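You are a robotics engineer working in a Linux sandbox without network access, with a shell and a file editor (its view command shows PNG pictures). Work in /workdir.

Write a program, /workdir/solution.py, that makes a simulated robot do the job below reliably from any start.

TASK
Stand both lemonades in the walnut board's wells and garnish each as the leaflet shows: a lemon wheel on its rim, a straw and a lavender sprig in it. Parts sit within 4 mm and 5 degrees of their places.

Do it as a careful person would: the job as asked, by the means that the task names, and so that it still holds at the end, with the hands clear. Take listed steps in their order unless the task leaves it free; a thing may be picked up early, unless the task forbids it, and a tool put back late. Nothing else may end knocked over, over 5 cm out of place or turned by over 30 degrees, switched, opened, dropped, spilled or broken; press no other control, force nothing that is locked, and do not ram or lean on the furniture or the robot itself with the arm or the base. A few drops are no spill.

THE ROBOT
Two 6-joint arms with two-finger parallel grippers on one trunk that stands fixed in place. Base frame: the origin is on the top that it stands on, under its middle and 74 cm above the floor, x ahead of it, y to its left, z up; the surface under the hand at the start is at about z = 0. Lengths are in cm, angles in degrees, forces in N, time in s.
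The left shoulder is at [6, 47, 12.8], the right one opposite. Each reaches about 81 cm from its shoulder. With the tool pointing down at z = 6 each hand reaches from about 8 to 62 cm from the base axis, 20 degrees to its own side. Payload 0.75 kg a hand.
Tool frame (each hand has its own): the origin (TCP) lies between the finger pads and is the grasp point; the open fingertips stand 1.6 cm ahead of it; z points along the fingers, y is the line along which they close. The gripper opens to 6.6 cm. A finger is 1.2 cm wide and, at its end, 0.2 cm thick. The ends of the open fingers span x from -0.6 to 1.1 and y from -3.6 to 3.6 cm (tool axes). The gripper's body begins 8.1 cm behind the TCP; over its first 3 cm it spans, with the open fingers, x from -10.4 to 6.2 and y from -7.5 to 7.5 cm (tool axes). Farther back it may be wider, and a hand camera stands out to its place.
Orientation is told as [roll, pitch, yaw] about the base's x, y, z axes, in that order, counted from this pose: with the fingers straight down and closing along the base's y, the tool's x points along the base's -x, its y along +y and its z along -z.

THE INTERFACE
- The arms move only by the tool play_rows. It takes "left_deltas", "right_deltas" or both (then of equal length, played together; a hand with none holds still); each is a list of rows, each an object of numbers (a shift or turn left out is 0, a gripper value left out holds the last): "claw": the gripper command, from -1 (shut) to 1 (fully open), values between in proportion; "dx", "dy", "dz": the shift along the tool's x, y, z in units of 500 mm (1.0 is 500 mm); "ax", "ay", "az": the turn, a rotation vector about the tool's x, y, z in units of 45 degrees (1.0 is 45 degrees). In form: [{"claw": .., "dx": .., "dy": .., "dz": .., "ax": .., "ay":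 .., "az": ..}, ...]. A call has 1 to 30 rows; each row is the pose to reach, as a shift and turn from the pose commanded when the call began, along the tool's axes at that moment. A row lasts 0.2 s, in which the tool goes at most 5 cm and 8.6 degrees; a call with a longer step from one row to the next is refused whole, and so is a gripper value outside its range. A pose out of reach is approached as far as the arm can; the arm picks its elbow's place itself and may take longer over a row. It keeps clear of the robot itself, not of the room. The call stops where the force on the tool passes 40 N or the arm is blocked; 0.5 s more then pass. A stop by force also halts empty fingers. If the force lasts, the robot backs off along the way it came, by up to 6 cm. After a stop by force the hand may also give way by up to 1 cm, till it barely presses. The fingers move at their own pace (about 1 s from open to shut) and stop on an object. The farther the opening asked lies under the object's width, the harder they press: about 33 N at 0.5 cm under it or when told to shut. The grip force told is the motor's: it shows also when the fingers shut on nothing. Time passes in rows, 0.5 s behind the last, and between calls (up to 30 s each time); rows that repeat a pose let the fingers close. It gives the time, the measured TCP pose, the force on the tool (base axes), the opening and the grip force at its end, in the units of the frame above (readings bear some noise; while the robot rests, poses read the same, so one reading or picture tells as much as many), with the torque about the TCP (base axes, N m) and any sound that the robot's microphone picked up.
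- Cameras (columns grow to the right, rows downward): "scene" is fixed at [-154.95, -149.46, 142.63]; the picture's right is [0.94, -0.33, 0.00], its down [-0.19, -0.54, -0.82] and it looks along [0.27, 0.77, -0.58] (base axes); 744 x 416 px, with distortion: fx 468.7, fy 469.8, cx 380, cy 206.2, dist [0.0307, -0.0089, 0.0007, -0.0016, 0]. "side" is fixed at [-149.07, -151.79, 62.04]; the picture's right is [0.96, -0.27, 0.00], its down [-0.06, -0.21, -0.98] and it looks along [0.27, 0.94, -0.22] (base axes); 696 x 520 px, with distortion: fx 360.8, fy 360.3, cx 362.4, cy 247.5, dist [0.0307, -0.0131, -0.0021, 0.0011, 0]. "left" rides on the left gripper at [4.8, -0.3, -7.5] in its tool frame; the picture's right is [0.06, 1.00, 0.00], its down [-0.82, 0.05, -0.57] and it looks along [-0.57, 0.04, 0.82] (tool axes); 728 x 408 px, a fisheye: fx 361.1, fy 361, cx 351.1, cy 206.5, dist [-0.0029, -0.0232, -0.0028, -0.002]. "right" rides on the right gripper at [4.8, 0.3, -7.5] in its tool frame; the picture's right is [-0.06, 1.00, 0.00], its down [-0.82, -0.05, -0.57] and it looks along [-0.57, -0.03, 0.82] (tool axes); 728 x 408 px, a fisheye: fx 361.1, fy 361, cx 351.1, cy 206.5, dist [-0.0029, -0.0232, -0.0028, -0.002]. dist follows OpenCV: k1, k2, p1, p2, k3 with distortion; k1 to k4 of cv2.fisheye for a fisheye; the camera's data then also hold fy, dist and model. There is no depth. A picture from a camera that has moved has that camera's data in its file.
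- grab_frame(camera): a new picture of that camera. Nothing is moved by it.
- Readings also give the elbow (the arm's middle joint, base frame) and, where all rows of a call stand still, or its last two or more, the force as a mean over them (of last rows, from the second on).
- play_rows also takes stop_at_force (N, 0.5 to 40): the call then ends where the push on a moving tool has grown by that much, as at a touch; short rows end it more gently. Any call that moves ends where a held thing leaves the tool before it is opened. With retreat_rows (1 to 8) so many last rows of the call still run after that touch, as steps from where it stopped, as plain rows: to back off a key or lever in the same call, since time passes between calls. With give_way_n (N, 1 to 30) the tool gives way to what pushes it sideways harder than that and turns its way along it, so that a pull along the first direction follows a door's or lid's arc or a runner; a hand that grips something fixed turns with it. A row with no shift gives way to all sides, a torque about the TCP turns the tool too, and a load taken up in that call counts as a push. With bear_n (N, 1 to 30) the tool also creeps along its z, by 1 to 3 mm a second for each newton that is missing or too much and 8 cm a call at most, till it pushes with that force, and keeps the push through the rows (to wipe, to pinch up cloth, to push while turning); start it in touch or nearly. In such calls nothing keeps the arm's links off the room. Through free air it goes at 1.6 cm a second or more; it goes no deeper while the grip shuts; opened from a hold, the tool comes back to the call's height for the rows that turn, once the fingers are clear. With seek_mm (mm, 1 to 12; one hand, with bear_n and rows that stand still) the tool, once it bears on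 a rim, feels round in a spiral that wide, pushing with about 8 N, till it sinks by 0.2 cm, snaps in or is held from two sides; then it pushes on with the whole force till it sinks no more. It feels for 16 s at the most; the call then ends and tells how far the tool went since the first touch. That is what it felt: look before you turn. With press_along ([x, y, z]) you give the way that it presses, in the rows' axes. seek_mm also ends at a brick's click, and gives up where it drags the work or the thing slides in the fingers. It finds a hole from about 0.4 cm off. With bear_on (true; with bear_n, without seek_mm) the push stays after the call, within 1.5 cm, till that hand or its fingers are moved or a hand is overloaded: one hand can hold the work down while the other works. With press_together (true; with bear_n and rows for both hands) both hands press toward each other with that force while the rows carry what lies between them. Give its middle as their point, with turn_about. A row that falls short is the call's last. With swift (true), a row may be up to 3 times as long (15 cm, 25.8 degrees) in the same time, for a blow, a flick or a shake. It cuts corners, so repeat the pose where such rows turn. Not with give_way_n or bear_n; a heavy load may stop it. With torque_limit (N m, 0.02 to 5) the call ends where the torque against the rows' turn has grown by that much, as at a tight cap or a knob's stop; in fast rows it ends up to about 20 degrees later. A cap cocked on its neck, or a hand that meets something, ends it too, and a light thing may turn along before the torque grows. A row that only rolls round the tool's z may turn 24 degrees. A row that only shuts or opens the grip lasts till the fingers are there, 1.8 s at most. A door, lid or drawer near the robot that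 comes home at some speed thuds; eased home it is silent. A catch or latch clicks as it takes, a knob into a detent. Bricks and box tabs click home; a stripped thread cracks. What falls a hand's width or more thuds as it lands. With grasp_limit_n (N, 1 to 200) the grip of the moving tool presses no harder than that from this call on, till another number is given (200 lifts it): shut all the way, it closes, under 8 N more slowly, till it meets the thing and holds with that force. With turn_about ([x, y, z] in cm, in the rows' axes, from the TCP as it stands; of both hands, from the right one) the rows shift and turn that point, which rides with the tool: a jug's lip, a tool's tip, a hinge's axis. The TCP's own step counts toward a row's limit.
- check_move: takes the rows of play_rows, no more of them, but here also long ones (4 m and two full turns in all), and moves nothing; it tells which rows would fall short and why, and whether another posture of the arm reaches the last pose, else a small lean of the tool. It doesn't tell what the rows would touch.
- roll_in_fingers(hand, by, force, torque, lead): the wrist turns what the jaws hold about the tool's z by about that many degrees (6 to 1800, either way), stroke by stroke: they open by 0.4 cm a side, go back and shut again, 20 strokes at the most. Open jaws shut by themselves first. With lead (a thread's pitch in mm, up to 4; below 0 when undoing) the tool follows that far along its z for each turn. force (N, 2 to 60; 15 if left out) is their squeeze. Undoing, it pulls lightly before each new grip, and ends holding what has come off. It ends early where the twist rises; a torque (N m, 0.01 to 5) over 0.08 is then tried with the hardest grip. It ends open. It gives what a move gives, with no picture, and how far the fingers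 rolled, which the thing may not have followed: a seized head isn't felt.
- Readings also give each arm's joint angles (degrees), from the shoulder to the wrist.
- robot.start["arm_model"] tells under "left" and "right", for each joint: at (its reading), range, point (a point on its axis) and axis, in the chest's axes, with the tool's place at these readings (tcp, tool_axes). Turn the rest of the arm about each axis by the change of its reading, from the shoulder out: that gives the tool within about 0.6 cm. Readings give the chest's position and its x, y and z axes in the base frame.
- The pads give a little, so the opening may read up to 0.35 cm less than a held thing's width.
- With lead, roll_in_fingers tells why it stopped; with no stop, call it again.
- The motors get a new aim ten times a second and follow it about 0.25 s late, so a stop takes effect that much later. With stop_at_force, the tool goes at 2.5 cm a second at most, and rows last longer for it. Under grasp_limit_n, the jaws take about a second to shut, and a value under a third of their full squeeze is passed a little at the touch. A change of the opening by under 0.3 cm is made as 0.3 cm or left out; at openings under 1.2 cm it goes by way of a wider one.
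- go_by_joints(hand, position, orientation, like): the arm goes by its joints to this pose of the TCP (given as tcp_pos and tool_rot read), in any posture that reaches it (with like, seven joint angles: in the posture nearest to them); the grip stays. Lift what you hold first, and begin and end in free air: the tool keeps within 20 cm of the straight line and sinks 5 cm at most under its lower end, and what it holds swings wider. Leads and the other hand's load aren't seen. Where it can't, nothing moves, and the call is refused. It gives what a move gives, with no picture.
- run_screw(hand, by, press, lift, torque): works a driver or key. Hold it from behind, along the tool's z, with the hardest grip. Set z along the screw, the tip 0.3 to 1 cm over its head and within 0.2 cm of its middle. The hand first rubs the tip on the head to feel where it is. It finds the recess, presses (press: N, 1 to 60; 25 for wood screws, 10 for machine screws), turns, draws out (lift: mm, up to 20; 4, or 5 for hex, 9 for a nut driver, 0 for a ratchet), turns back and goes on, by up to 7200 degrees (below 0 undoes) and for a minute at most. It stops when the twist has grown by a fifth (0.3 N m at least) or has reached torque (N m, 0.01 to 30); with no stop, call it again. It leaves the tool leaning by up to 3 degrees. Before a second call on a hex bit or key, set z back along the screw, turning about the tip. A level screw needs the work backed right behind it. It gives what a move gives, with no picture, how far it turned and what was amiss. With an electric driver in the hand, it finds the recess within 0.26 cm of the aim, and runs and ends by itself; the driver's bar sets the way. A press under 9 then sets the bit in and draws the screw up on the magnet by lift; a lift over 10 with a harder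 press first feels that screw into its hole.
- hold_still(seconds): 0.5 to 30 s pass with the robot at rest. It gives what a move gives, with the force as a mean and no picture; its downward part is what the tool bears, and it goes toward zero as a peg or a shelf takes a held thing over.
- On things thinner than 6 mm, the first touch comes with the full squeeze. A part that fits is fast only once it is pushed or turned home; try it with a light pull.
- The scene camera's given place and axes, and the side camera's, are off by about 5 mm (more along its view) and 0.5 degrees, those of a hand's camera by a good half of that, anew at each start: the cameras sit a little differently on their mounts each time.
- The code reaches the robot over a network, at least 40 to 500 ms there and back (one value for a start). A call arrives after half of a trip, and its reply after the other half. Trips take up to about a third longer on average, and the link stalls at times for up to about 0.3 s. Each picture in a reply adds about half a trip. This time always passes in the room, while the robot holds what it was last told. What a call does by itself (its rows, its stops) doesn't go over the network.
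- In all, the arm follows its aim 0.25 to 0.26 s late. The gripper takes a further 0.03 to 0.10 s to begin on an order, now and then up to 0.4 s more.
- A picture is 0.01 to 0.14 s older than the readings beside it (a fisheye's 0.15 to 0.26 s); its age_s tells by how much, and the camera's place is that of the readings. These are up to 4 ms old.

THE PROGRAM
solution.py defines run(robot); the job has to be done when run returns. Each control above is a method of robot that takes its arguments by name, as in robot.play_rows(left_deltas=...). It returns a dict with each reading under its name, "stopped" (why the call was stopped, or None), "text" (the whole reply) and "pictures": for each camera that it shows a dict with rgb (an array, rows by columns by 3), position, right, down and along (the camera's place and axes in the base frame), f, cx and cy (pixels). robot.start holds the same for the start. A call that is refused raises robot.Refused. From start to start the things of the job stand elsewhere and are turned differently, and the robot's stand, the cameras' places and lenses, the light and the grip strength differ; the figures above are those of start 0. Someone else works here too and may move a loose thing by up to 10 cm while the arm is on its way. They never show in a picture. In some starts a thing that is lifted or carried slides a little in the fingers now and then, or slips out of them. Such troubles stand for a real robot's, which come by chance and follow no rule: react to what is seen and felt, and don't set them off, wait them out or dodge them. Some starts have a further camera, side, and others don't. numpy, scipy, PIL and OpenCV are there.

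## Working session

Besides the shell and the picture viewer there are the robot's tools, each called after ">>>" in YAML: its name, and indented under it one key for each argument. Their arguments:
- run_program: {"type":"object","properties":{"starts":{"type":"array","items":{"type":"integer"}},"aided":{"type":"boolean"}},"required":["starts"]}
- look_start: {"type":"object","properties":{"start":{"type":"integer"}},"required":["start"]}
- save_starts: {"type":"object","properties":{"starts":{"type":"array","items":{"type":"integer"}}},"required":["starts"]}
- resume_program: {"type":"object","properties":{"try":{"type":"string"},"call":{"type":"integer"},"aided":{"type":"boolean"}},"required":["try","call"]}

Start 0 reads:
time_s: 0.0
left_tcp_pos: [31.11, 16.66, 24.41]
left_tool_rot: [0.6, 0.5, -0.2]
left_ft_force: [-0.1, -0.5, 0.2]
left_wrist_torque: [0.04, 0.02, 0.06]
left_finger_gap: 6.59
left_gripper_force: 0.1
left_joint angles: [50.4, 7.5, 0.0, 77.6, 0.0, 95.8, 50.2]
left_elbow: [12.19, 39.48, 41.8]
right_tcp_pos: [32.72, -12.96, 24.35]
right_tool_rot: [-0.6, 0.6, 0.3]
right_ft_force: [0.6, -0.1, -0.1]
right_wrist_torque: [-0.02, -0.01, 0.01]
right_finger_gap: 6.59
right_gripper_force: 0.1
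right_joint angles: [51.8, 15.7, 0.0, 66.1, 0.2, 99.0, 51.5]
right_elbow: [14.6, -36.1, 40.1]
chest position: [-0.0, -0.01, 12.81]
chest axes: [[1.0, 0.0004, 0.0], [-0.0004, 1.0, 0.0], [0.0, 0.0, 1.0]]
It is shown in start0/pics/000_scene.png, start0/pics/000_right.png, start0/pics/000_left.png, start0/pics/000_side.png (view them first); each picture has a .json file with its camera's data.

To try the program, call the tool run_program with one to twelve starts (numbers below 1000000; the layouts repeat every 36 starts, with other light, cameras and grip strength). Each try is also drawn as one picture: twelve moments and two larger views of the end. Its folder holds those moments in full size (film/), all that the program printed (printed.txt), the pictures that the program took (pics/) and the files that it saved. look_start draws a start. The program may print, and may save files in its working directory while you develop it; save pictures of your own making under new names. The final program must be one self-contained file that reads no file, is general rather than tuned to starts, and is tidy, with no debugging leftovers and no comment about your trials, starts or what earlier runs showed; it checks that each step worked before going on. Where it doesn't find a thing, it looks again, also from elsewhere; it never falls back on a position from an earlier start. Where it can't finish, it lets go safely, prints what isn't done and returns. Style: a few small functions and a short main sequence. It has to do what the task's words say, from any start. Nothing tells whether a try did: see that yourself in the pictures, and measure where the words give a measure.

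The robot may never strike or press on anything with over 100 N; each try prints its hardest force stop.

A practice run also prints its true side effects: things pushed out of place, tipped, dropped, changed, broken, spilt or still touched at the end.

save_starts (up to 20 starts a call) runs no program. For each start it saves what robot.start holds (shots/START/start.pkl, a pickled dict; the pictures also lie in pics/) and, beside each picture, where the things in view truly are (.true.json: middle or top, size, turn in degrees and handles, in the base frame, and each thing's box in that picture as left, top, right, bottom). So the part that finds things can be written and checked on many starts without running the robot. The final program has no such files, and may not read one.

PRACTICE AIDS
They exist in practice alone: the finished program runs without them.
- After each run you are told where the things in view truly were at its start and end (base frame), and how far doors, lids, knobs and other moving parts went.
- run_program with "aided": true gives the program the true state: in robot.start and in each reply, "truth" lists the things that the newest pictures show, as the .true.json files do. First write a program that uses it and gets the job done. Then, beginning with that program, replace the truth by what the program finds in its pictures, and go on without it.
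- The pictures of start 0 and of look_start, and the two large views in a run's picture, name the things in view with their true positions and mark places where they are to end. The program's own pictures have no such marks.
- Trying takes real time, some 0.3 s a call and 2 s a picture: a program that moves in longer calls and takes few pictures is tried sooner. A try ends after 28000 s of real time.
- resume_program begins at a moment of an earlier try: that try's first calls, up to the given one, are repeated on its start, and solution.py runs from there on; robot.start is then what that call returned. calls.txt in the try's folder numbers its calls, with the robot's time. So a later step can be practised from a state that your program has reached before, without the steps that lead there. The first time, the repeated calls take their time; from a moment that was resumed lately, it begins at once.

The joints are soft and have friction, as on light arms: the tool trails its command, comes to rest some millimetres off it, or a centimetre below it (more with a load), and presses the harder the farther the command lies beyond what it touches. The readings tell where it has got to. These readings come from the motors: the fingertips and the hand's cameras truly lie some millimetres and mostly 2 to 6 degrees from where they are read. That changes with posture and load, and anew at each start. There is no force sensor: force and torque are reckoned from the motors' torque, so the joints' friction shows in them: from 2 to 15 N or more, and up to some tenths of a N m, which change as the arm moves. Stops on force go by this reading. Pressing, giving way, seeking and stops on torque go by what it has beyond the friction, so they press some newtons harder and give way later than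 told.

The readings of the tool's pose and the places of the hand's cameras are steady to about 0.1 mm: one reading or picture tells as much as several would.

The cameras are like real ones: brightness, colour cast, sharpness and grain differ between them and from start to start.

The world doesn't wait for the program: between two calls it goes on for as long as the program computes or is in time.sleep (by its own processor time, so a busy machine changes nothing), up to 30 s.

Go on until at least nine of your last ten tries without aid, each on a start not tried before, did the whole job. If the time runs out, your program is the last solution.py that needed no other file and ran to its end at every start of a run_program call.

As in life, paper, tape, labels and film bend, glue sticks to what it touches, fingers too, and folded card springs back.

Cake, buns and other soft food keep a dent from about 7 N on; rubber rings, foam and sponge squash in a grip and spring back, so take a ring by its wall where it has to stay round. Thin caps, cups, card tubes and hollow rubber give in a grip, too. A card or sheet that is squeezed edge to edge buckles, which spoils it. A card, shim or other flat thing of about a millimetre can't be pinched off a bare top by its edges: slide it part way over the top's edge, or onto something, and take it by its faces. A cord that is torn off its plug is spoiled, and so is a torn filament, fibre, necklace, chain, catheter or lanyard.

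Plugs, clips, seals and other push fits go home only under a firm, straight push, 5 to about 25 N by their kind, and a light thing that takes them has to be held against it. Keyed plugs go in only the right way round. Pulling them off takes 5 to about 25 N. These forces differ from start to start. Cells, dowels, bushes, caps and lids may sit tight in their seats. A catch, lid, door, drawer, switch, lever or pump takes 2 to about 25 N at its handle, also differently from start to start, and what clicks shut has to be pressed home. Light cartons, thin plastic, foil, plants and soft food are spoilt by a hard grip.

```bash
cd /workdir; ls -laR . | head -60; nproc; free -g; python3 -c "import cv2, scipy, numpy; print(cv2.__version__, scipy.__version__, numpy.__version__)"
```

```text
.:
total 16
drwxr-xr-x  4 agent agent 4096 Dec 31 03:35 .
drwxr-xr-x 22 root  root  4096 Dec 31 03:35 ..
drwxr-xr-x  2 agent agent 4096 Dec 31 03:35 pics
drwxr-xr-x  3 agent agent 4096 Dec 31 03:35 start0

./pics:
total 8
drwxr-xr-x 2 agent agent 4096 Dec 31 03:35 .
drwxr-xr-x 4 agent agent 4096 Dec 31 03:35 ..

./start0:
total 12
drwxr-xr-x 3 agent agent 4096 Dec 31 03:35 .
drwxr-xr-x 4 agent agent 4096 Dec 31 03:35 ..
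drwxr-xr-x 2 agent agent 4096 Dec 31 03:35 pics

./start0/pics:
total 1756
drwxr-xr-x 2 agent agent   4096 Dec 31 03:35 .
drwxr-xr-x 3 agent agent   4096 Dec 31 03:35 ..
-rw-r--r-- 1 agent agent    273 Jan  1  1970 000_left.json
-rw-r--r-- 1 agent agent 400266 Jan  1  1970 000_left.png
-rw-r--r-- 1 agent agent    275 Jan  1  1970 000_right.json
-rw-r--r-- 1 agent agent 397769 Jan  1  1970 000_right.png
-rw-r--r-- 1 agent agent    278 Jan  1  1970 000_scene.json
-rw-r--r-- 1 agent agent 474257 Jan  1  1970 000_scene.png
-rw-r--r-- 1 agent agent    277 Jan  1  1970 000_side.json
-rw-r--r-- 1 agent agent 491889 Jan  1  1970 000_side.png
2
               total        used        free      shared  buff/cache   available
Mem:               3           0           3           0           0           3
Swap:              0           0           0
4.12.0 1.16.1 2.3.5
```

View /workdir/start0/pics/000_scene.png

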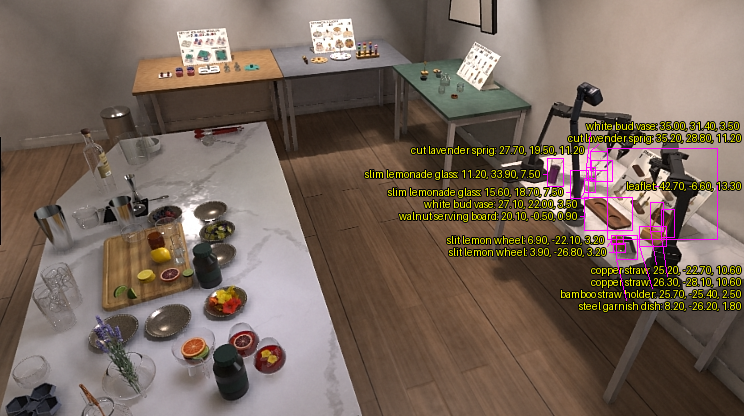

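View /workdir/start0/pics/000_right.png

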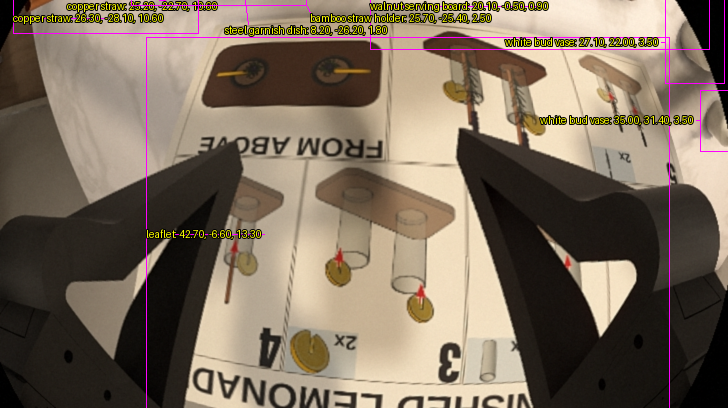

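View /workdir/start0/pics/000_left.png

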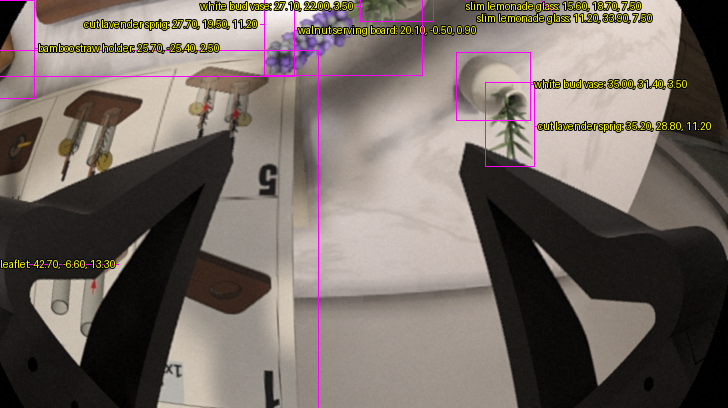

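View /workdir/start0/pics/000_side.png

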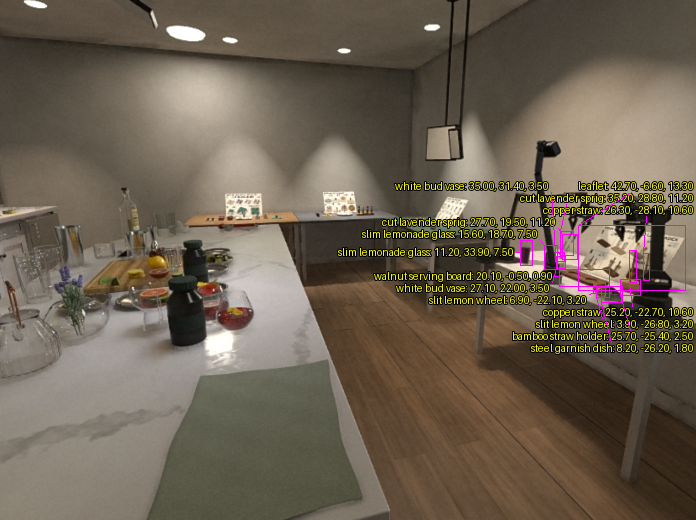

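>>> save_starts:
  starts: [0,1,2,3,4,5,6,7,8,9,10,11,12,13,14,15,16,17,18,19]

```text
shots/0: start.pkl, pics/000_scene.true.json, pics/000_right.true.json, pics/000_left.true.json, pics/000_side.true.json
shots/1: start.pkl, pics/000_scene.true.json, pics/000_right.true.json, pics/000_left.true.json, pics/000_side.true.json
shots/2: start.pkl, pics/000_scene.true.json, pics/000_right.true.json, pics/000_left.true.json, pics/000_side.true.json
shots/3: start.pkl, pics/000_scene.true.json, pics/000_right.true.json, pics/000_left.true.json, pics/000_side.true.json
shots/4: start.pkl, pics/000_scene.true.json, pics/000_right.true.json, pics/000_left.true.json, pics/000_side.true.json
shots/5: start.pkl, pics/000_scene.true.json, pics/000_right.true.json, pics/000_left.true.json, pics/000_side.true.json
shots/6: start.pkl, pics/000_scene.true.json, pics/000_right.true.json, pics/000_left.true.json, pics/000_side.true.json
shots/7: start.pkl, pics/000_scene.true.json, pics/000_right.true.json, pics/000_left.true.json, pics/000_side.true.json
shots/8: start.pkl, pics/000_scene.true.json, pics/000_right.true.json, pics/000_left.true.json, pics/000_side.true.json
shots/9: start.pkl, pics/000_scene.true.json, pics/000_right.true.json, pics/000_left.true.json, pics/000_side.true.json
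shots/10: start.pkl, pics/000_scene.true.json, pics/000_right.true.json, pics/000_left.true.json, pics/000_side.true.json
shots/11: start.pkl, pics/000_scene.true.json, pics/000_right.true.json, pics/000_left.true.json, pics/000_side.true.json
shots/12: start.pkl, pics/000_scene.true.json, pics/000_right.true.json, pics/000_left.true.json, pics/000_side.true.json
shots/13: start.pkl, pics/000_scene.true.json, pics/000_right.true.json, pics/000_left.true.json, pics/000_side.true.json
shots/14: start.pkl, pics/000_scene.true.json, pics/000_right.true.json, pics/000_left.true.json, pics/000_side.true.json
shots/15: start.pkl, pics/000_scene.true.json, pics/000_right.true.json, pics/000_left.true.json, pics/000_side.true.json
shots/16: start.pkl, pics/000_scene.true.json, pics/000_right.true.json, pics/000_left.true.json, pics/000_side.true.json
shots/17: start.pkl, pics/000_scene.true.json, pics/000_right.true.json, pics/000_left.true.json, pics/000_side.true.json
shots/18: start.pkl, pics/000_scene.true.json, pics/000_right.true.json, pics/000_left.true.json, pics/000_side.true.json
shots/19: start.pkl, pics/000_scene.true.json, pics/000_right.true.json, pics/000_left.true.json, pics/000_side.true.json
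```

```bash
cd /workdir; cat start0/pics/*.json; ls -R shots | head -40
```

```text
{"position": [26.48, 16.17, 31.95], "right": [-0.0566, 0.9983, 0.0101], "down": [0.8222, 0.0408, 0.5676], "along": [0.5663, 0.0404, -0.8232], "f": 361.1, "cx": 351.1, "cy": 206.5, "fy": 361.0, "dist": [-0.0029, -0.0232, -0.0028, -0.002], "model": "fisheye", "age_s": 0.254}{"position": [28.11, -12.63, 31.88], "right": [0.0546, 0.9985, -0.0121], "down": [0.823, -0.0381, 0.5666], "along": [0.5654, -0.0409, -0.8239], "f": 361.1, "cx": 351.1, "cy": 206.5, "fy": 361.0, "dist": [-0.0029, -0.0232, -0.0028, -0.002], "model": "fisheye", "age_s": 0.206}{"position": [-154.95, -149.46, 142.63], "right": [0.944, -0.3298, 0.0], "down": [-0.1903, -0.5446, -0.8168], "along": [0.2694, 0.7711, -0.5769], "f": 468.7, "cx": 380.0, "cy": 206.2, "fy": 469.8, "dist": [0.0307, -0.0089, 0.0007, -0.0016, 0], "model": "radial", "age_s": 0.087}{"position": [-149.07, -151.79, 62.04], "right": [0.9615, -0.2748, 0.0], "down": [-0.0609, -0.2131, -0.9751], "along": [0.2679, 0.9376, -0.2216], "f": 360.8, "cx": 362.4, "cy": 247.5, "fy": 360.3, "dist": [0.0307, -0.0131, -0.0021, 0.0011, 0], "model": "radial", "age_s": 0.04}shots:
0
1
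10
11
12
13
14
15
16
17
18
19
2
3
4
5
6
7
8
9

shots/0:
pics
start.pkl

shots/0/pics:
000_left.json
000_left.png
000_left.true.json
000_right.json
000_right.png
000_right.true.json
000_scene.json
000_scene.png
000_scene.true.json
000_side.json
000_side.png
000_side.true.json
```

>>> save_starts:
  starts: [20,21,22,23,24,25,26,27,28,29,30,31,32,33,34,35]

```text
shots/20: start.pkl, pics/000_scene.true.json, pics/000_right.true.json, pics/000_left.true.json, pics/000_side.true.json
shots/21: start.pkl, pics/000_scene.true.json, pics/000_right.true.json, pics/000_left.true.json, pics/000_side.true.json
shots/22: start.pkl, pics/000_scene.true.json, pics/000_right.true.json, pics/000_left.true.json, pics/000_side.true.json
shots/23: start.pkl, pics/000_scene.true.json, pics/000_right.true.json, pics/000_left.true.json, pics/000_side.true.json
shots/24: start.pkl, pics/000_scene.true.json, pics/000_right.true.json, pics/000_left.true.json, pics/000_side.true.json
shots/25: start.pkl, pics/000_scene.true.json, pics/000_right.true.json, pics/000_left.true.json, pics/000_side.true.json
shots/26: start.pkl, pics/000_scene.true.json, pics/000_right.true.json, pics/000_left.true.json, pics/000_side.true.json
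shots/27: start.pkl, pics/000_scene.true.json, pics/000_right.true.json, pics/000_left.true.json, pics/000_side.true.json
shots/28: start.pkl, pics/000_scene.true.json, pics/000_right.true.json, pics/000_left.true.json, pics/000_side.true.json
shots/29: start.pkl, pics/000_scene.true.json, pics/000_right.true.json, pics/000_left.true.json, pics/000_side.true.json
shots/30: start.pkl, pics/000_scene.true.json, pics/000_right.true.json, pics/000_left.true.json, pics/000_side.true.json
shots/31: start.pkl, pics/000_scene.true.json, pics/000_right.true.json, pics/000_left.true.json, pics/000_side.true.json
shots/32: start.pkl, pics/000_scene.true.json, pics/000_right.true.json, pics/000_left.true.json, pics/000_side.true.json
shots/33: start.pkl, pics/000_scene.true.json, pics/000_right.true.json, pics/000_left.true.json, pics/000_side.true.json
shots/34: start.pkl, pics/000_scene.true.json, pics/000_right.true.json, pics/000_left.true.json, pics/000_side.true.json
shots/35: start.pkl, pics/000_scene.true.json, pics/000_right.true.json, pics/000_left.true.json, pics/000_side.true.json
```

```bash
cd /workdir; cat shots/0/pics/000_scene.true.json; python3 -c "
import pickle
d=pickle.load(open('shots/0/start.pkl','rb'))
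for k,v in d.items():
    if k=='pictures':
        for c,p in v.items():
            print(c,{a:(b if a!='rgb' else b.shape) for a,b in p.items()})
    else: print(k,repr(v))
"
```

```text
{"time_s": 0.0, "things": [{"name": "walnut serving board", "centre": [20.1, -0.5, 0.9], "size": [25.0, 12.0, 1.7], "yaw": -94.0, "tilt": 0, "foot_top_z": [0.0, 1.7], "box": [584, 197, 632, 230]}, {"name": "slim lemonade glass", "centre": [15.6, 18.7, 7.5], "size": [5.8, 5.8, 15.0], "yaw": -124.0, "tilt": 0, "foot_top_z": [0.0, 15.0], "box": [570, 170, 588, 198]}, {"name": "slit lemon wheel", "centre": [6.9, -22.1, 3.2], "size": [5.0, 0.7, 4.9], "yaw": -32.0, "tilt": 0, "foot_top_z": [0.8, 5.7], "box": [611, 235, 623, 244]}, {"name": "copper straw", "centre": [25.2, -22.7, 10.6], "size": [0.8, 0.8, 20.0], "yaw": -79.0, "tilt": 0, "foot_top_z": [0.6, 20.6], "box": [650, 202, 663, 231]}, {"name": "cut lavender sprig", "centre": [27.7, 19.5, 11.2], "size": [1.2, 1.2, 23.0], "yaw": -91.0, "tilt": 23, "foot_top_z": [0.3, 22.0], "box": [591, 160, 612, 181]}, {"name": "slim lemonade glass", "centre": [11.2, 33.9, 7.5], "size": [5.8, 5.8, 15.0], "yaw": -74.0, "tilt": 0, "foot_top_z": [0.0, 15.0], "box": [547, 158, 563, 186]}, {"name": "slit lemon wheel", "centre": [3.9, -26.8, 3.2], "size": [5.0, 0.7, 4.9], "yaw": -32.0, "tilt": 0, "foot_top_z": [0.8, 5.7], "box": [613, 243, 625, 252]}, {"name": "copper straw", "centre": [26.3, -28.1, 10.6], "size": [0.8, 0.8, 20.0], "yaw": -79.0, "tilt": 0, "foot_top_z": [0.6, 20.6], "box": [661, 209, 674, 237]}, {"name": "cut lavender sprig", "centre": [35.2, 28.8, 11.2], "size": [1.2, 1.2, 23.0], "yaw": -111.0, "tilt": 23, "foot_top_z": [0.3, 22.1], "box": [590, 151, 607, 170]}, {"name": "leaflet", "centre": [42.7, -6.6, 13.3], "size": [42.0, 19.3, 26.5],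 "yaw": -89.0, "tilt": 0, "foot_top_z": [0.0, 26.5], "box": [607, 148, 717, 239]}, {"name": "white bud vase", "centre": [27.1, 22.0, 3.5], "size": [5.0, 5.0, 7.0], "yaw": -90.0, "tilt": 0, "foot_top_z": [0.0, 7.0], "box": [584, 178, 595, 192]}, {"name": "bamboo straw holder", "centre": [25.7, -25.4, 2.5], "size": [11.0, 5.5, 5.0], "yaw": -79.0, "tilt": 0, "foot_top_z": [0.0, 5.0], "box": [639, 226, 666, 246]}, {"name": "white bud vase", "centre": [35.0, 31.4, 3.5], "size": [5.0, 5.0, 7.0], "yaw": -109.0, "tilt": 0, "foot_top_z": [0.0, 7.0], "box": [586, 167, 595, 180]}, {"name": "steel garnish dish", "centre": [8.2, -26.2, 1.8], "size": [12.0, 7.0, 3.6], "yaw": -122.0, "tilt": 0, "foot_top_z": [0.0, 3.6], "box": [616, 235, 637, 259]}]}stopped None
text 'time_s: 0.0\nleft_tcp_pos: [31.11, 16.66, 24.41]\nleft_tool_rot: [0.6, 0.5, -0.2]\nleft_ft_force: [-0.1, -0.5, 0.2]\nleft_wrist_torque: [0.04, 0.02, 0.06]\nleft_finger_gap: 6.59\nleft_gripper_force: 0.1\nleft_joint angles: [50.4, 7.5, 0.0, 77.6, 0.0, 95.8, 50.2]\nleft_elbow: [12.19, 39.48, 41.8]\nright_tcp_pos: [32.72, -12.96, 24.35]\nright_tool_rot: [-0.6, 0.6, 0.3]\nright_ft_force: [0.6, -0.1, -0.1]\nright_wrist_torque: [-0.02, -0.01, 0.01]\nright_finger_gap: 6.59\nright_gripper_force: 0.1\nright_joint angles: [51.8, 15.7, 0.0, 66.1, 0.2, 99.0, 51.5]\nright_elbow: [14.6, -36.1, 40.1]\nchest position: [-0.0, -0.01, 12.81]\nchest axes: [[1.0, 0.0004, 0.0], [-0.0004, 1.0, 0.0], [0.0, 0.0, 1.0]]'
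time_s 0.0
left_tcp_pos [31.11, 16.66, 24.41]
left_tool_rot [0.6, 0.5, -0.2]
left_ft_force [-0.1, -0.5, 0.2]
left_wrist_torque [0.04, 0.02, 0.06]
left_finger_gap 6.59
left_gripper_force 0.1
left_joint angles [50.4, 7.5, 0.0, 77.6, 0.0, 95.8, 50.2]
left_elbow [12.19, 39.48, 41.8]
right_tcp_pos [32.72, -12.96, 24.35]
right_tool_rot [-0.6, 0.6, 0.3]
right_ft_force [0.6, -0.1, -0.1]
right_wrist_torque [-0.02, -0.01, 0.01]
right_finger_gap 6.59
right_gripper_force 0.1
right_joint angles [51.8, 15.7, 0.0, 66.1, 0.2, 99.0, 51.5]
right_elbow [14.6, -36.1, 40.1]
chest position [-0.0, -0.01, 12.81]
chest axes [[1.0, 0.0004, 0.0], [-0.0004, 1.0, 0.0], [0.0, 0.0, 1.0]]
scene {'position': array([-154.95, -149.46,  142.63]), 'right': array([ 0.944 , -0.3298,  0.    ]), 'down': array([-0.1903, -0.5446, -0.8168]), 'along': array([ 0.2694,  0.7711, -0.5769]), 'f': 468.7, 'cx': 380.0, 'cy': 206.2, 'fy': 469.8, 'dist': array([ 0.0307, -0.0089,  0.0007, -0.0016,  0.    ]), 'model': 'radial', 'age_s': 0.087, 'rgb': (416, 744, 3)}
right {'position': array([ 28.11, -12.63,  31.88]), 'right': array([ 0.0546,  0.9985, -0.0121]), 'down': array([ 0.823 , -0.0381,  0.5666]), 'along': array([ 0.5654, -0.0409, -0.8239]), 'f': 361.1, 'cx': 351.1, 'cy': 206.5, 'fy': 361.0, 'dist': array([-0.0029, -0.0232, -0.0028, -0.002 ]), 'model': 'fisheye', 'age_s': 0.206, 'rgb': (408, 728, 3)}
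left {'position': array([26.48, 16.17, 31.95]), 'right': array([-0.0566,  0.9983,  0.0101]), 'down': array([0.8222, 0.0408, 0.5676]), 'along': array([ 0.5663,  0.0404, -0.8232]), 'f': 361.1, 'cx': 351.1, 'cy': 206.5, 'fy': 361.0, 'dist': array([-0.0029, -0.0232, -0.0028, -0.002 ]), 'model': 'fisheye', 'age_s': 0.254, 'rgb': (408, 728, 3)}
side {'position': array([-149.07, -151.79,   62.04]), 'right': array([ 0.9615, -0.2748,  0.    ]), 'down': array([-0.0609, -0.2131, -0.9751]), 'along': array([ 0.2679,  0.9376, -0.2216]), 'f': 360.8, 'cx': 362.4, 'cy': 247.5, 'fy': 360.3, 'dist': array([ 0.0307, -0.0131, -0.0021,  0.0011,  0.    ]), 'model': 'radial', 'age_s': 0.04, 'rgb': (520, 696, 3)}
arm_model {'left': {'at': [50.39, 7.46, 0.0, 77.57, 0.04, 95.81, 50.15], 'range': [[-175.0, 175.0], [-104.0, 70.0], [0.0, 0.0], [2.0, 178.0], [-175.0, 175.0], [-105.0, 126.0], [-175.0, 175.0]], 'point': [[6.0, 47.0, -4.8], [6.0, 47.0, 0.0], [6.0, 47.0, 0.0], [12.25, 39.45, 28.98], [24.95, 24.1, 30.71], [31.3, 16.42, 31.57], [31.2, 16.54, 21.1]], 'axis': [[0.0, 0.0, -1.0], [0.7704, 0.6376, 0.0], [0.0, 0.0, 0.0], [0.7704, 0.6376, 0.0], [-0.6352, 0.7675, -0.0865], [0.7704, 0.6375, -0.0006], [0.0099, -0.011, 0.9999]], 'slides': [False, False, False, False, False, False, False], 'tcp': [31.11, 16.64, 11.6], 'tool_axes': [[-1.0, 0.0033, 0.0091], [0.0034, 0.9999, 0.0109], [-0.0091, 0.011, -0.9999]]}, 'right': {'at': [51.78, 15.72, 0.0, 66.12, 0.15, 99.02, 51.47], 'range': [[-175.0, 175.0], [-104.0, 70.0], [0.0, 0.0], [2.0, 178.0], [-175.0, 175.0], [-105.0, 126.0], [-175.0, 175.0]], 'point': [[6.0, -47.0, -4.8], [6.0, -47.0, 0.0], [6.0, -47.0, 0.0], [14.58, -36.11, 27.27], [26.82, -20.56, 30.11], [32.95, -12.78, 31.53], [32.83, -12.88, 21.05]], 'axis': [[0.0, 0.0, 1.0], [-0.7857, 0.6187, 0.0],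 [0.0, 0.0, 0.0], [-0.7857, 0.6187, 0.0], [0.6124, 0.7777, 0.142], [-0.7859, 0.6184, 0.0026], [-0.0113, -0.0101, -0.9999]], 'slides': [False, False, False, False, False, False, False], 'tcp': [32.73, -12.98, 11.55], 'tool_axes': [[-0.9999, -0.005, 0.0105], [-0.0051, 0.9999, -0.01], [-0.0105, -0.0101, -0.9999]]}}
```

```bash
cd /workdir; cat > /workdir/tools_layout.py <<'EOF'
import json, pickle, numpy as np, cv2
W=330;H=330
tiles=[]
for s in range(36):
    th=json.load(open(f'shots/{s}/pics/000_scene.true.json'))['things']
    d=pickle.load(open(f'shots/{s}/start.pkl','rb'))
    im=np.full((260,W,3),255,np.uint8)
    k=3.0
    def P(x,y): return (int(W/2-y*k),int(200-x*k))
    for t in th:
        c=t['centre'];sz=t['size'];a=np.radians(t['yaw'])
        R=np.array([[np.cos(a),-np.sin(a)],[np.sin(a),np.cos(a)]])
        col={'wal':(30,60,120),'sli':(200,0,200),'cop':(0,120,255),'cut':(0,160,0),'lea':(128,128,128),'whi':(0,0,0),'bam':(0,180,180),'ste':(255,0,0)}[t['name'][:3]]
        if 'wheel' in t['name']: col=(0,0,255)
        if 'glass' in t['name'] or 'vase' in t['name']:
            cv2.circle(im,P(*c[:2]),int(sz[0]/2*k),col,1);continue
        pts=[P(*(np.array(c[:2])+R@np.array([i*sz[0]/2,j*sz[1]/2]))) for i,j in((1,1),(1,-1),(-1,-1),(-1,1))]
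        cv2.polylines(im,[np.array(pts)],True,col,1)
    for h in('left','right'):
        cv2.drawMarker(im,P(*d[h+'_tcp_pos'][:2]),(0,0,0),cv2.MARKER_CROSS,6)
        cv2.circle(im,P(*d['arm_model'][h]['point'][1][:2]),12,(0,0,0),2)
    cv2.drawMarker(im,P(0,0),(0,0,0),cv2.MARKER_TILTED_CROSS,6)
    cv2.putText(im,f"{s} n={len(th)} {'side' if 'side' in d['pictures'] else ''}",(5,15),0,0.5,(0,0,0))
    cv2.rectangle(im,(0,0),(W-1,259),(0,0,0))
    tiles.append(im)
for n in range(2):
    cv2.imwrite(f'/tmp/lay{n}.png',np.vstack([np.hstack(tiles[n*20+i*5:n*20+i*5+5]) for i in range(4)] if n==0 else [np.hstack(tiles[20+i*4:20+i*4+4]) for i in range(4)]))
EOF
python3 tools_layout.py; python3 -c "
import json,pickle
for s in range(36):
    th=json.load(open(f'shots/{s}/pics/000_scene.true.json'))['things']
    d=pickle.load(open(f'shots/{s}/start.pkl','rb'))
    print(s,d['left_tcp_pos'],d['right_tcp_pos'],d['chest position'],d['arm_model']['left']['point'][1],d['pictures']['left']['f'],d['pictures']['left']['rgb'].shape,d['pictures']['scene']['position'])
import collections
S=collections.defaultdict(set)
for s in range(36):
    for t in json.load(open(f'shots/{s}/pics/000_scene.true.json'))['things']:
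        S[t['name']].add((tuple(t['size']),t['tilt'],tuple(t['foot_top_z'])))
for k,v in S.items(): print(k,v)
"
```

```text
0 [31.11, 16.66, 24.41] [32.72, -12.96, 24.35] [-0.0, -0.01, 12.81] [6.0, 47.0, 0.0] 361.1 (408, 728, 3) [-154.95 -149.46  142.63]
1 [30.03, 47.07, 32.18] [30.87, -28.2, 32.72] [0.0, 0.01, 12.8] [6.0, 47.0, 0.0] 361.1 (408, 728, 3) [-128.82 -124.45  125.32]
2 [31.82, 15.2, 24.38] [30.96, -16.85, 24.43] [0.0, 0.01, 12.79] [6.0, 47.0, 0.0] 361.1 (408, 728, 3) [-166.77 -126.09  106.98]
3 [31.25, 16.46, 24.4] [28.07, -6.56, 26.54] [0.0, -0.01, 12.79] [6.0, 47.0, 0.0] 361.1 (408, 728, 3) [-128.12  139.76  128.35]
4 [32.22, 14.37, 24.35] [27.31, -9.45, 29.04] [0.01, -0.01, 12.81] [6.0, 47.0, 0.0] 361.1 (408, 728, 3) [ -96.36 -105.98  155.75]
5 [33.13, 12.1, 24.32] [30.4, -17.94, 24.39] [0.01, -0.01, 12.78] [6.0, 47.0, 0.0] 361.1 (408, 728, 3) [-214.47 -127.94  121.2 ]
6 [32.22, 14.37, 24.3] [30.18, -18.39, 24.42] [-0.0, -0.0, 12.8] [6.0, 47.0, 0.0] 361.1 (408, 728, 3) [ -93.52 -123.67  146.98]
7 [33.56, 10.66, 24.33] [30.57, -17.58, 24.45] [0.0, 0.02, 12.8] [6.0, 47.0, 0.0] 361.1 (408, 728, 3) [-137.24  111.85  145.65]
8 [33.29, 11.62, 24.28] [31.46, -16.09, 24.35] [0.01, 0.03, 12.8] [6.0, 47.0, 0.0] 361.1 (408, 728, 3) [-123.78 -136.14  117.31]
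9 [33.34, 11.42, 24.34] [30.71, -17.28, 24.42] [0.01, 0.02, 12.8] [6.0, 47.0, 0.0] 361.1 (408, 728, 3) [-147.75 -118.67  132.7 ]
10 [31.6, 15.7, 24.35] [31.25, -16.41, 24.42] [-0.01, -0.01, 12.82] [6.0, 47.0, 0.0] 361.1 (408, 728, 3) [ -95.19 -112.19  147.99]
11 [31.22, 16.54, 29.6] [33.23, -11.95, 26.36] [0.01, -0.01, 12.81] [6.0, 47.0, 0.0] 361.1 (408, 728, 3) [-214.46 -170.91  141.35]
12 [32.7, 13.21, 24.39] [34.09, -9.13, 24.27] [-0.01, -0.02, 12.79] [6.0, 47.0, 0.0] 361.1 (408, 728, 3) [-206.48  -87.62  112.63]
13 [38.16, 27.09, 24.34] [34.52, -7.33, 24.22] [-0.0, -0.0, 12.81] [6.0, 47.0, 0.0] 361.1 (408, 728, 3) [-207.67 -134.77  122.01]
14 [32.86, 12.76, 24.32] [39.56, -46.93, 23.9] [-0.0, -0.02, 12.81] [6.0, 47.0, 0.0] 361.1 (408, 728, 3) [ -54.97 -122.07  150.62]
15 [39.53, 47.0, 20.31] [39.54, -46.95, 20.33] [0.01, 0.01, 12.81] [6.0, 47.0, 0.0] 361.1 (408, 728, 3) [-198.31  146.27  141.68]
16 [31.37, 16.23, 27.9] [32.72, -13.2, 24.36] [-0.01, -0.01, 12.8] [6.0, 47.0, 0.0] 361.1 (408, 728, 3) [-104.59 -121.99  137.77]
17 [30.03, 18.59, 24.44] [39.61, -46.97, 23.92] [0.01, -0.01, 12.81] [6.0, 47.0, 0.0] 361.1 (408, 728, 3) [-162.29 -209.18  153.52]
18 [33.32, 11.42, 24.3] [34.57, -23.39, 24.44] [-0.0, -0.01, 12.81] [6.0, 47.0, 0.0] 361.1 (408, 728, 3) [-194.97 -117.83  152.46]
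19 [27.98, 6.85, 27.07] [31.63, -15.69, 27.95] [0.01, -0.0, 12.79] [6.0, 47.0, 0.0] 361.1 (408, 728, 3) [-134.07 -108.32  148.66]
20 [28.79, 2.19, 24.21] [31.61, -27.33, 30.12] [-0.01, -0.02, 12.8] [6.0, 47.0, 0.0] 361.1 (408, 728, 3) [-146.03  -95.53  158.82]
21 [31.51, 15.92, 24.4] [27.59, -8.46, 28.91] [-0.01, -0.01, 12.79] [6.0, 47.0, 0.0] 361.1 (408, 728, 3) [-204.04 -129.41  131.09]
22 [32.53, 13.59, 24.3] [33.64, -10.62, 24.3] [0.0, -0.01, 12.8] [6.0, 47.0, 0.0] 361.1 (408, 728, 3) [-177.3  -154.11  123.88]
23 [32.11, 14.57, 24.34] [26.81, -10.57, 28.78] [0.01, -0.02, 12.8] [6.0, 47.0, 0.0] 361.1 (408, 728, 3) [ -74.8  -177.07  120.49]
24 [34.1, 8.98, 24.24] [32.51, -13.7, 26.51] [0.01, -0.01, 12.8] [6.0, 47.0, 0.0] 361.1 (408, 728, 3) [-161.31 -149.    139.41]
25 [33.06, 12.41, 24.29] [39.59, -47.08, 23.79] [-0.02, 0.0, 12.8] [6.0, 47.0, 0.0] 361.1 (408, 728, 3) [-176.34 -133.95  106.09]
26 [32.51, 13.66, 24.32] [32.12, -14.62, 24.35] [-0.01, 0.01, 12.8] [6.0, 47.0, 0.0] 361.1 (408, 728, 3) [-175.26 -149.73  134.87]
27 [34.85, 5.76, 24.25] [30.13, -18.45, 26.43] [-0.02, -0.0, 12.8] [6.0, 47.0, 0.0] 361.1 (408, 728, 3) [ -96.45 -109.26  155.92]
28 [34.2, 8.58, 24.24] [32.39, -13.96, 24.3] [-0.0, -0.0, 12.79] [6.0, 47.0, 0.0] 361.1 (408, 728, 3) [-45.16 -90.8  158.93]
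29 [30.52, 17.77, 24.4] [34.15, -8.86, 24.28] [-0.02, 0.02, 12.8] [6.0, 47.0, 0.0] 361.1 (408, 728, 3) [-168.93  120.7   121.9 ]
30 [31.68, 15.62, 24.37] [31.09, -16.79, 24.38] [-0.01, 0.0, 12.81] [6.0, 47.0, 0.0] 361.1 (408, 728, 3) [-144.29 -119.81  132.34]
31 [28.74, 2.13, 24.21] [41.22, -40.46, 24.44] [-0.0, -0.0, 12.78] [6.0, 47.0, 0.0] 361.1 (408, 728, 3) [ -81.46 -139.03  137.88]
32 [32.85, 12.87, 24.34] [31.17, -16.51, 24.38] [0.02, 0.02, 12.8] [6.0, 47.0, 0.0] 361.1 (408, 728, 3) [-163.11 -146.74  146.58]
33 [35.34, 22.27, 24.42] [34.83, -5.85, 24.25] [0.01, -0.0, 12.8] [6.0, 47.0, 0.0] 361.1 (408, 728, 3) [-182.36   79.7   144.22]
34 [30.97, 16.98, 28.85] [33.57, -10.76, 24.32] [0.01, 0.01, 12.8] [6.0, 47.0, 0.0] 361.1 (408, 728, 3) [-118.73 -143.06  108.56]
35 [28.53, 4.22, 27.56] [29.88, -18.77, 28.24] [-0.01, 0.01, 12.81] [6.0, 47.0, 0.0] 361.1 (408, 728, 3) [-116.63 -118.68  142.33]
walnut serving board {((25.0, 12.0, 1.7), 0, (0.0, 1.7))}
slim lemonade glass {((5.8, 5.8, 15.0), 0, (0.0, 15.0))}
slit lemon wheel {((5.0, 0.7, 4.9), 0, (0.8, 5.7))}
copper straw {((0.8, 0.8, 20.0), 0, (0.6, 20.6))}
cut lavender sprig {((1.2, 1.2, 23.0), 23, (0.3, 22.0)), ((1.2, 1.2, 23.0), 23, (0.3, 22.1))}
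leaflet {((42.0, 19.3, 26.5), 0, (0.0, 26.5))}
white bud vase {((5.0, 5.0, 7.0), 0, (0.0, 7.0))}
bamboo straw holder {((11.0, 5.5, 5.0), 0, (0.0, 5.0))}
steel garnish dish {((12.0, 7.0, 3.6), 0, (0.0, 3.6))}
```

View /tmp/lay0.png

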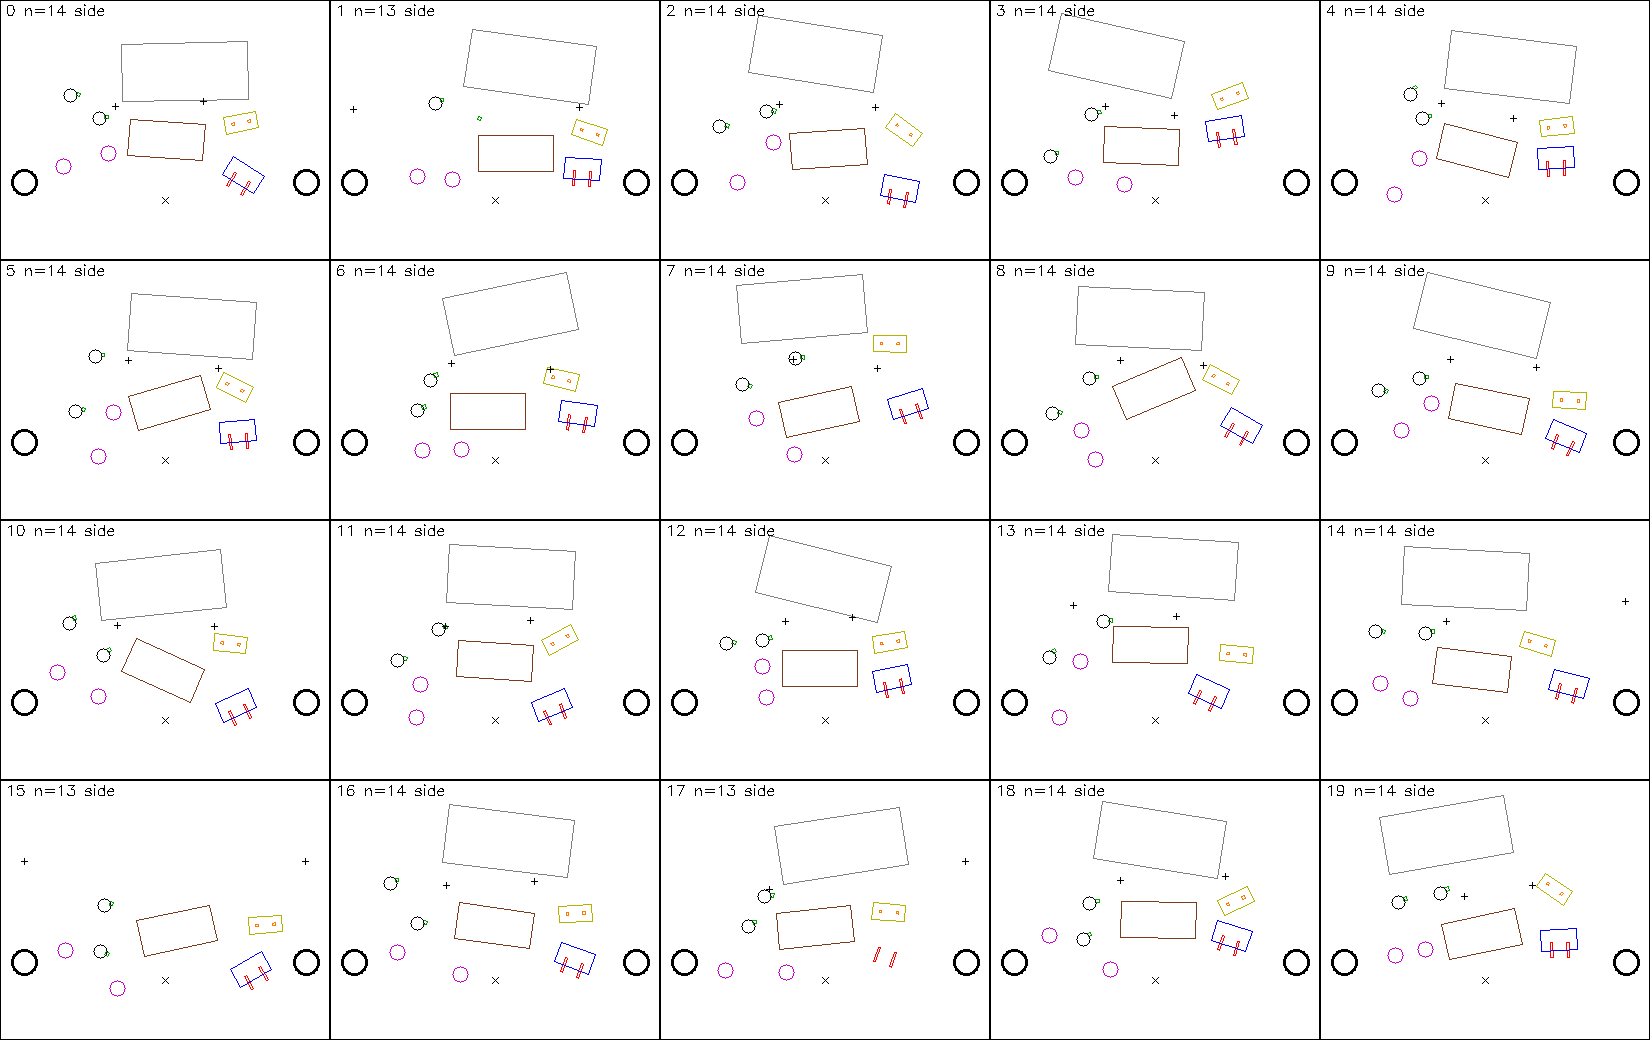

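View /tmp/lay1.png

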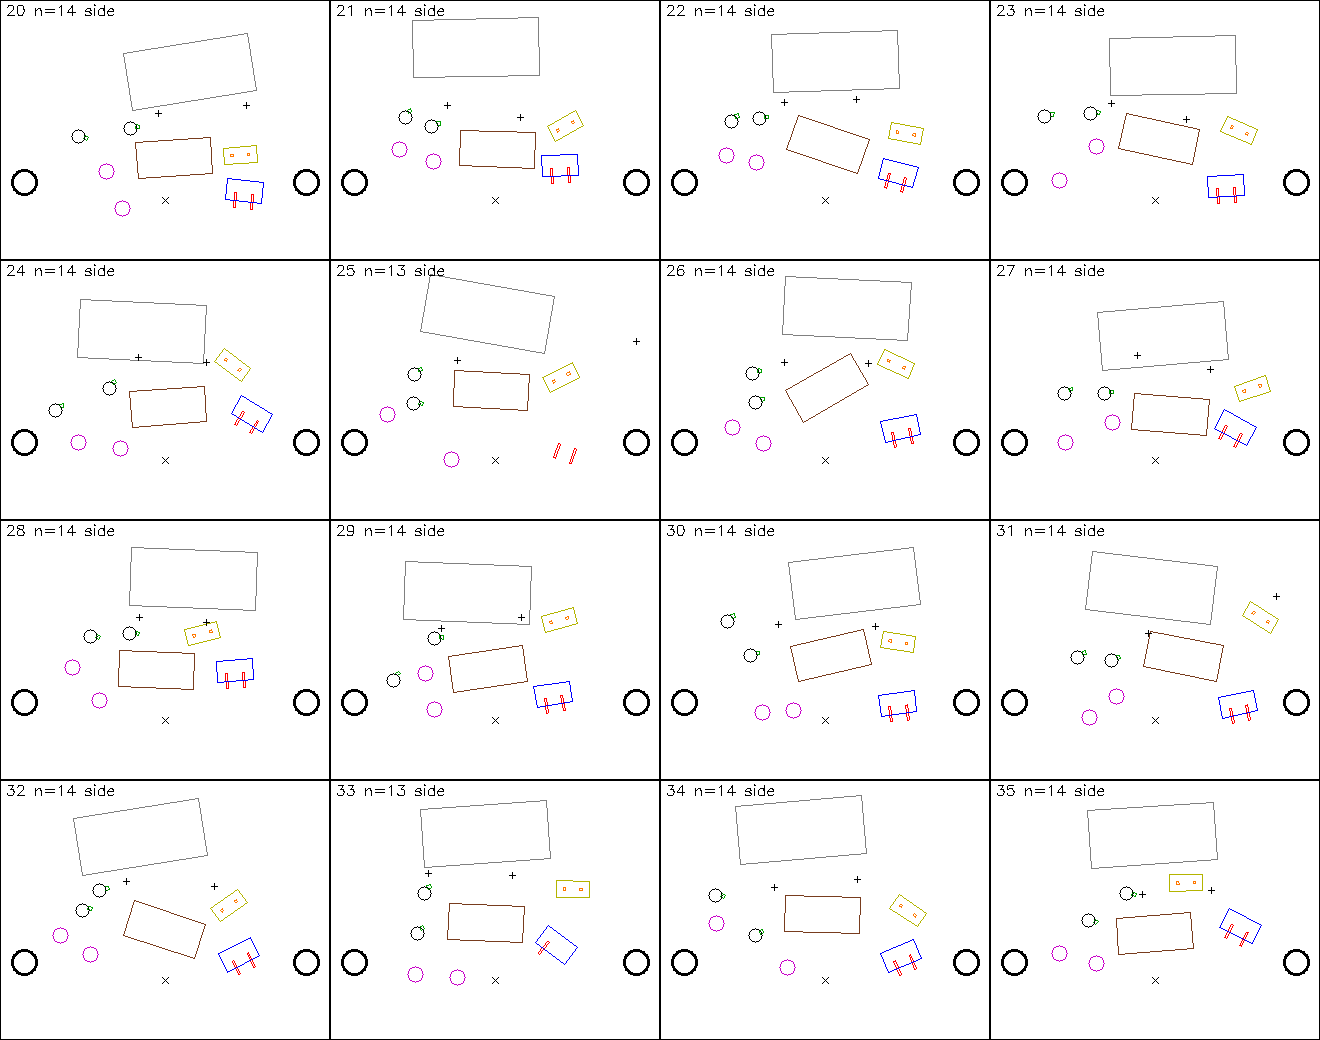

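```bash
cd /workdir; cat > crop.py <<'EOF'
import json, pickle, numpy as np, cv2,sys
tiles=[]
for s in [28,14,4,3,6,27]:
    d=pickle.load(open(f'shots/{s}/start.pkl','rb'))
    th=json.load(open(f'shots/{s}/pics/000_scene.true.json'))['things']
    b=np.array([t['box'] for t in th]);cx=(b[:,0].min()+b[:,2].max())//2;cy=(b[:,1].min()+b[:,3].max())//2-20
    im=d['pictures']['scene']['rgb'][:,:,::-1]
    im=cv2.copyMakeBorder(im,200,200,200,200,0)
    c=im[cy+200-100:cy+200+100,cx+200-130:cx+200+130]
    tiles.append(cv2.resize(c,None,fx=2.5,fy=2.5,interpolation=cv2.INTER_CUBIC))
cv2.imwrite('/tmp/a.png',np.vstack([np.hstack(tiles[:3]),np.hstack(tiles[3:])]))
tiles=[]
for s,c in [(0,'right'),(24,'left'),(24,'right'),(28,'left'),(28,'right'),(29,'right')]:
    d=pickle.load(open(f'shots/{s}/start.pkl','rb'))
    tiles.append(d['pictures'][c]['rgb'][::-1,::-1,::-1])
cv2.imwrite('/tmp/b.png',np.vstack([np.hstack(tiles[:2]),np.hstack(tiles[2:4]),np.hstack(tiles[4:])]))
EOF
python3 crop.py
```

```text
Traceback (most recent call last):
  File "/workdir/crop.py", line 6, in <module>
    b=np.array([t['box'] for t in th]);cx=(b[:,0].min()+b[:,2].max())//2;cy=(b[:,1].min()+b[:,3].max())//2-20
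                ~^^^^^^^
KeyError: 'box'
```

View /tmp/a.png

```text
The path /tmp/a.png does not exist. Please provide a valid path.
```

View /tmp/b.png

```text
The path /tmp/b.png does not exist. Please provide a valid path.
```

```bash
cd /workdir; sed -i "s/for t in th\]);cx/for t in th if 'box' in t]);cx/" crop.py; python3 crop.py; cat shots/*/pics/*.true.json | python3 -c "
import sys,re,collections
print(collections.Counter(re.findall(r'\"(\w+)\":',sys.stdin.read())))"
```

```text
Counter({'name': 1996, 'centre': 1996, 'size': 1996, 'yaw': 1996, 'tilt': 1996, 'foot_top_z': 1996, 'box': 1686, 'time_s': 144, 'things': 144})
```

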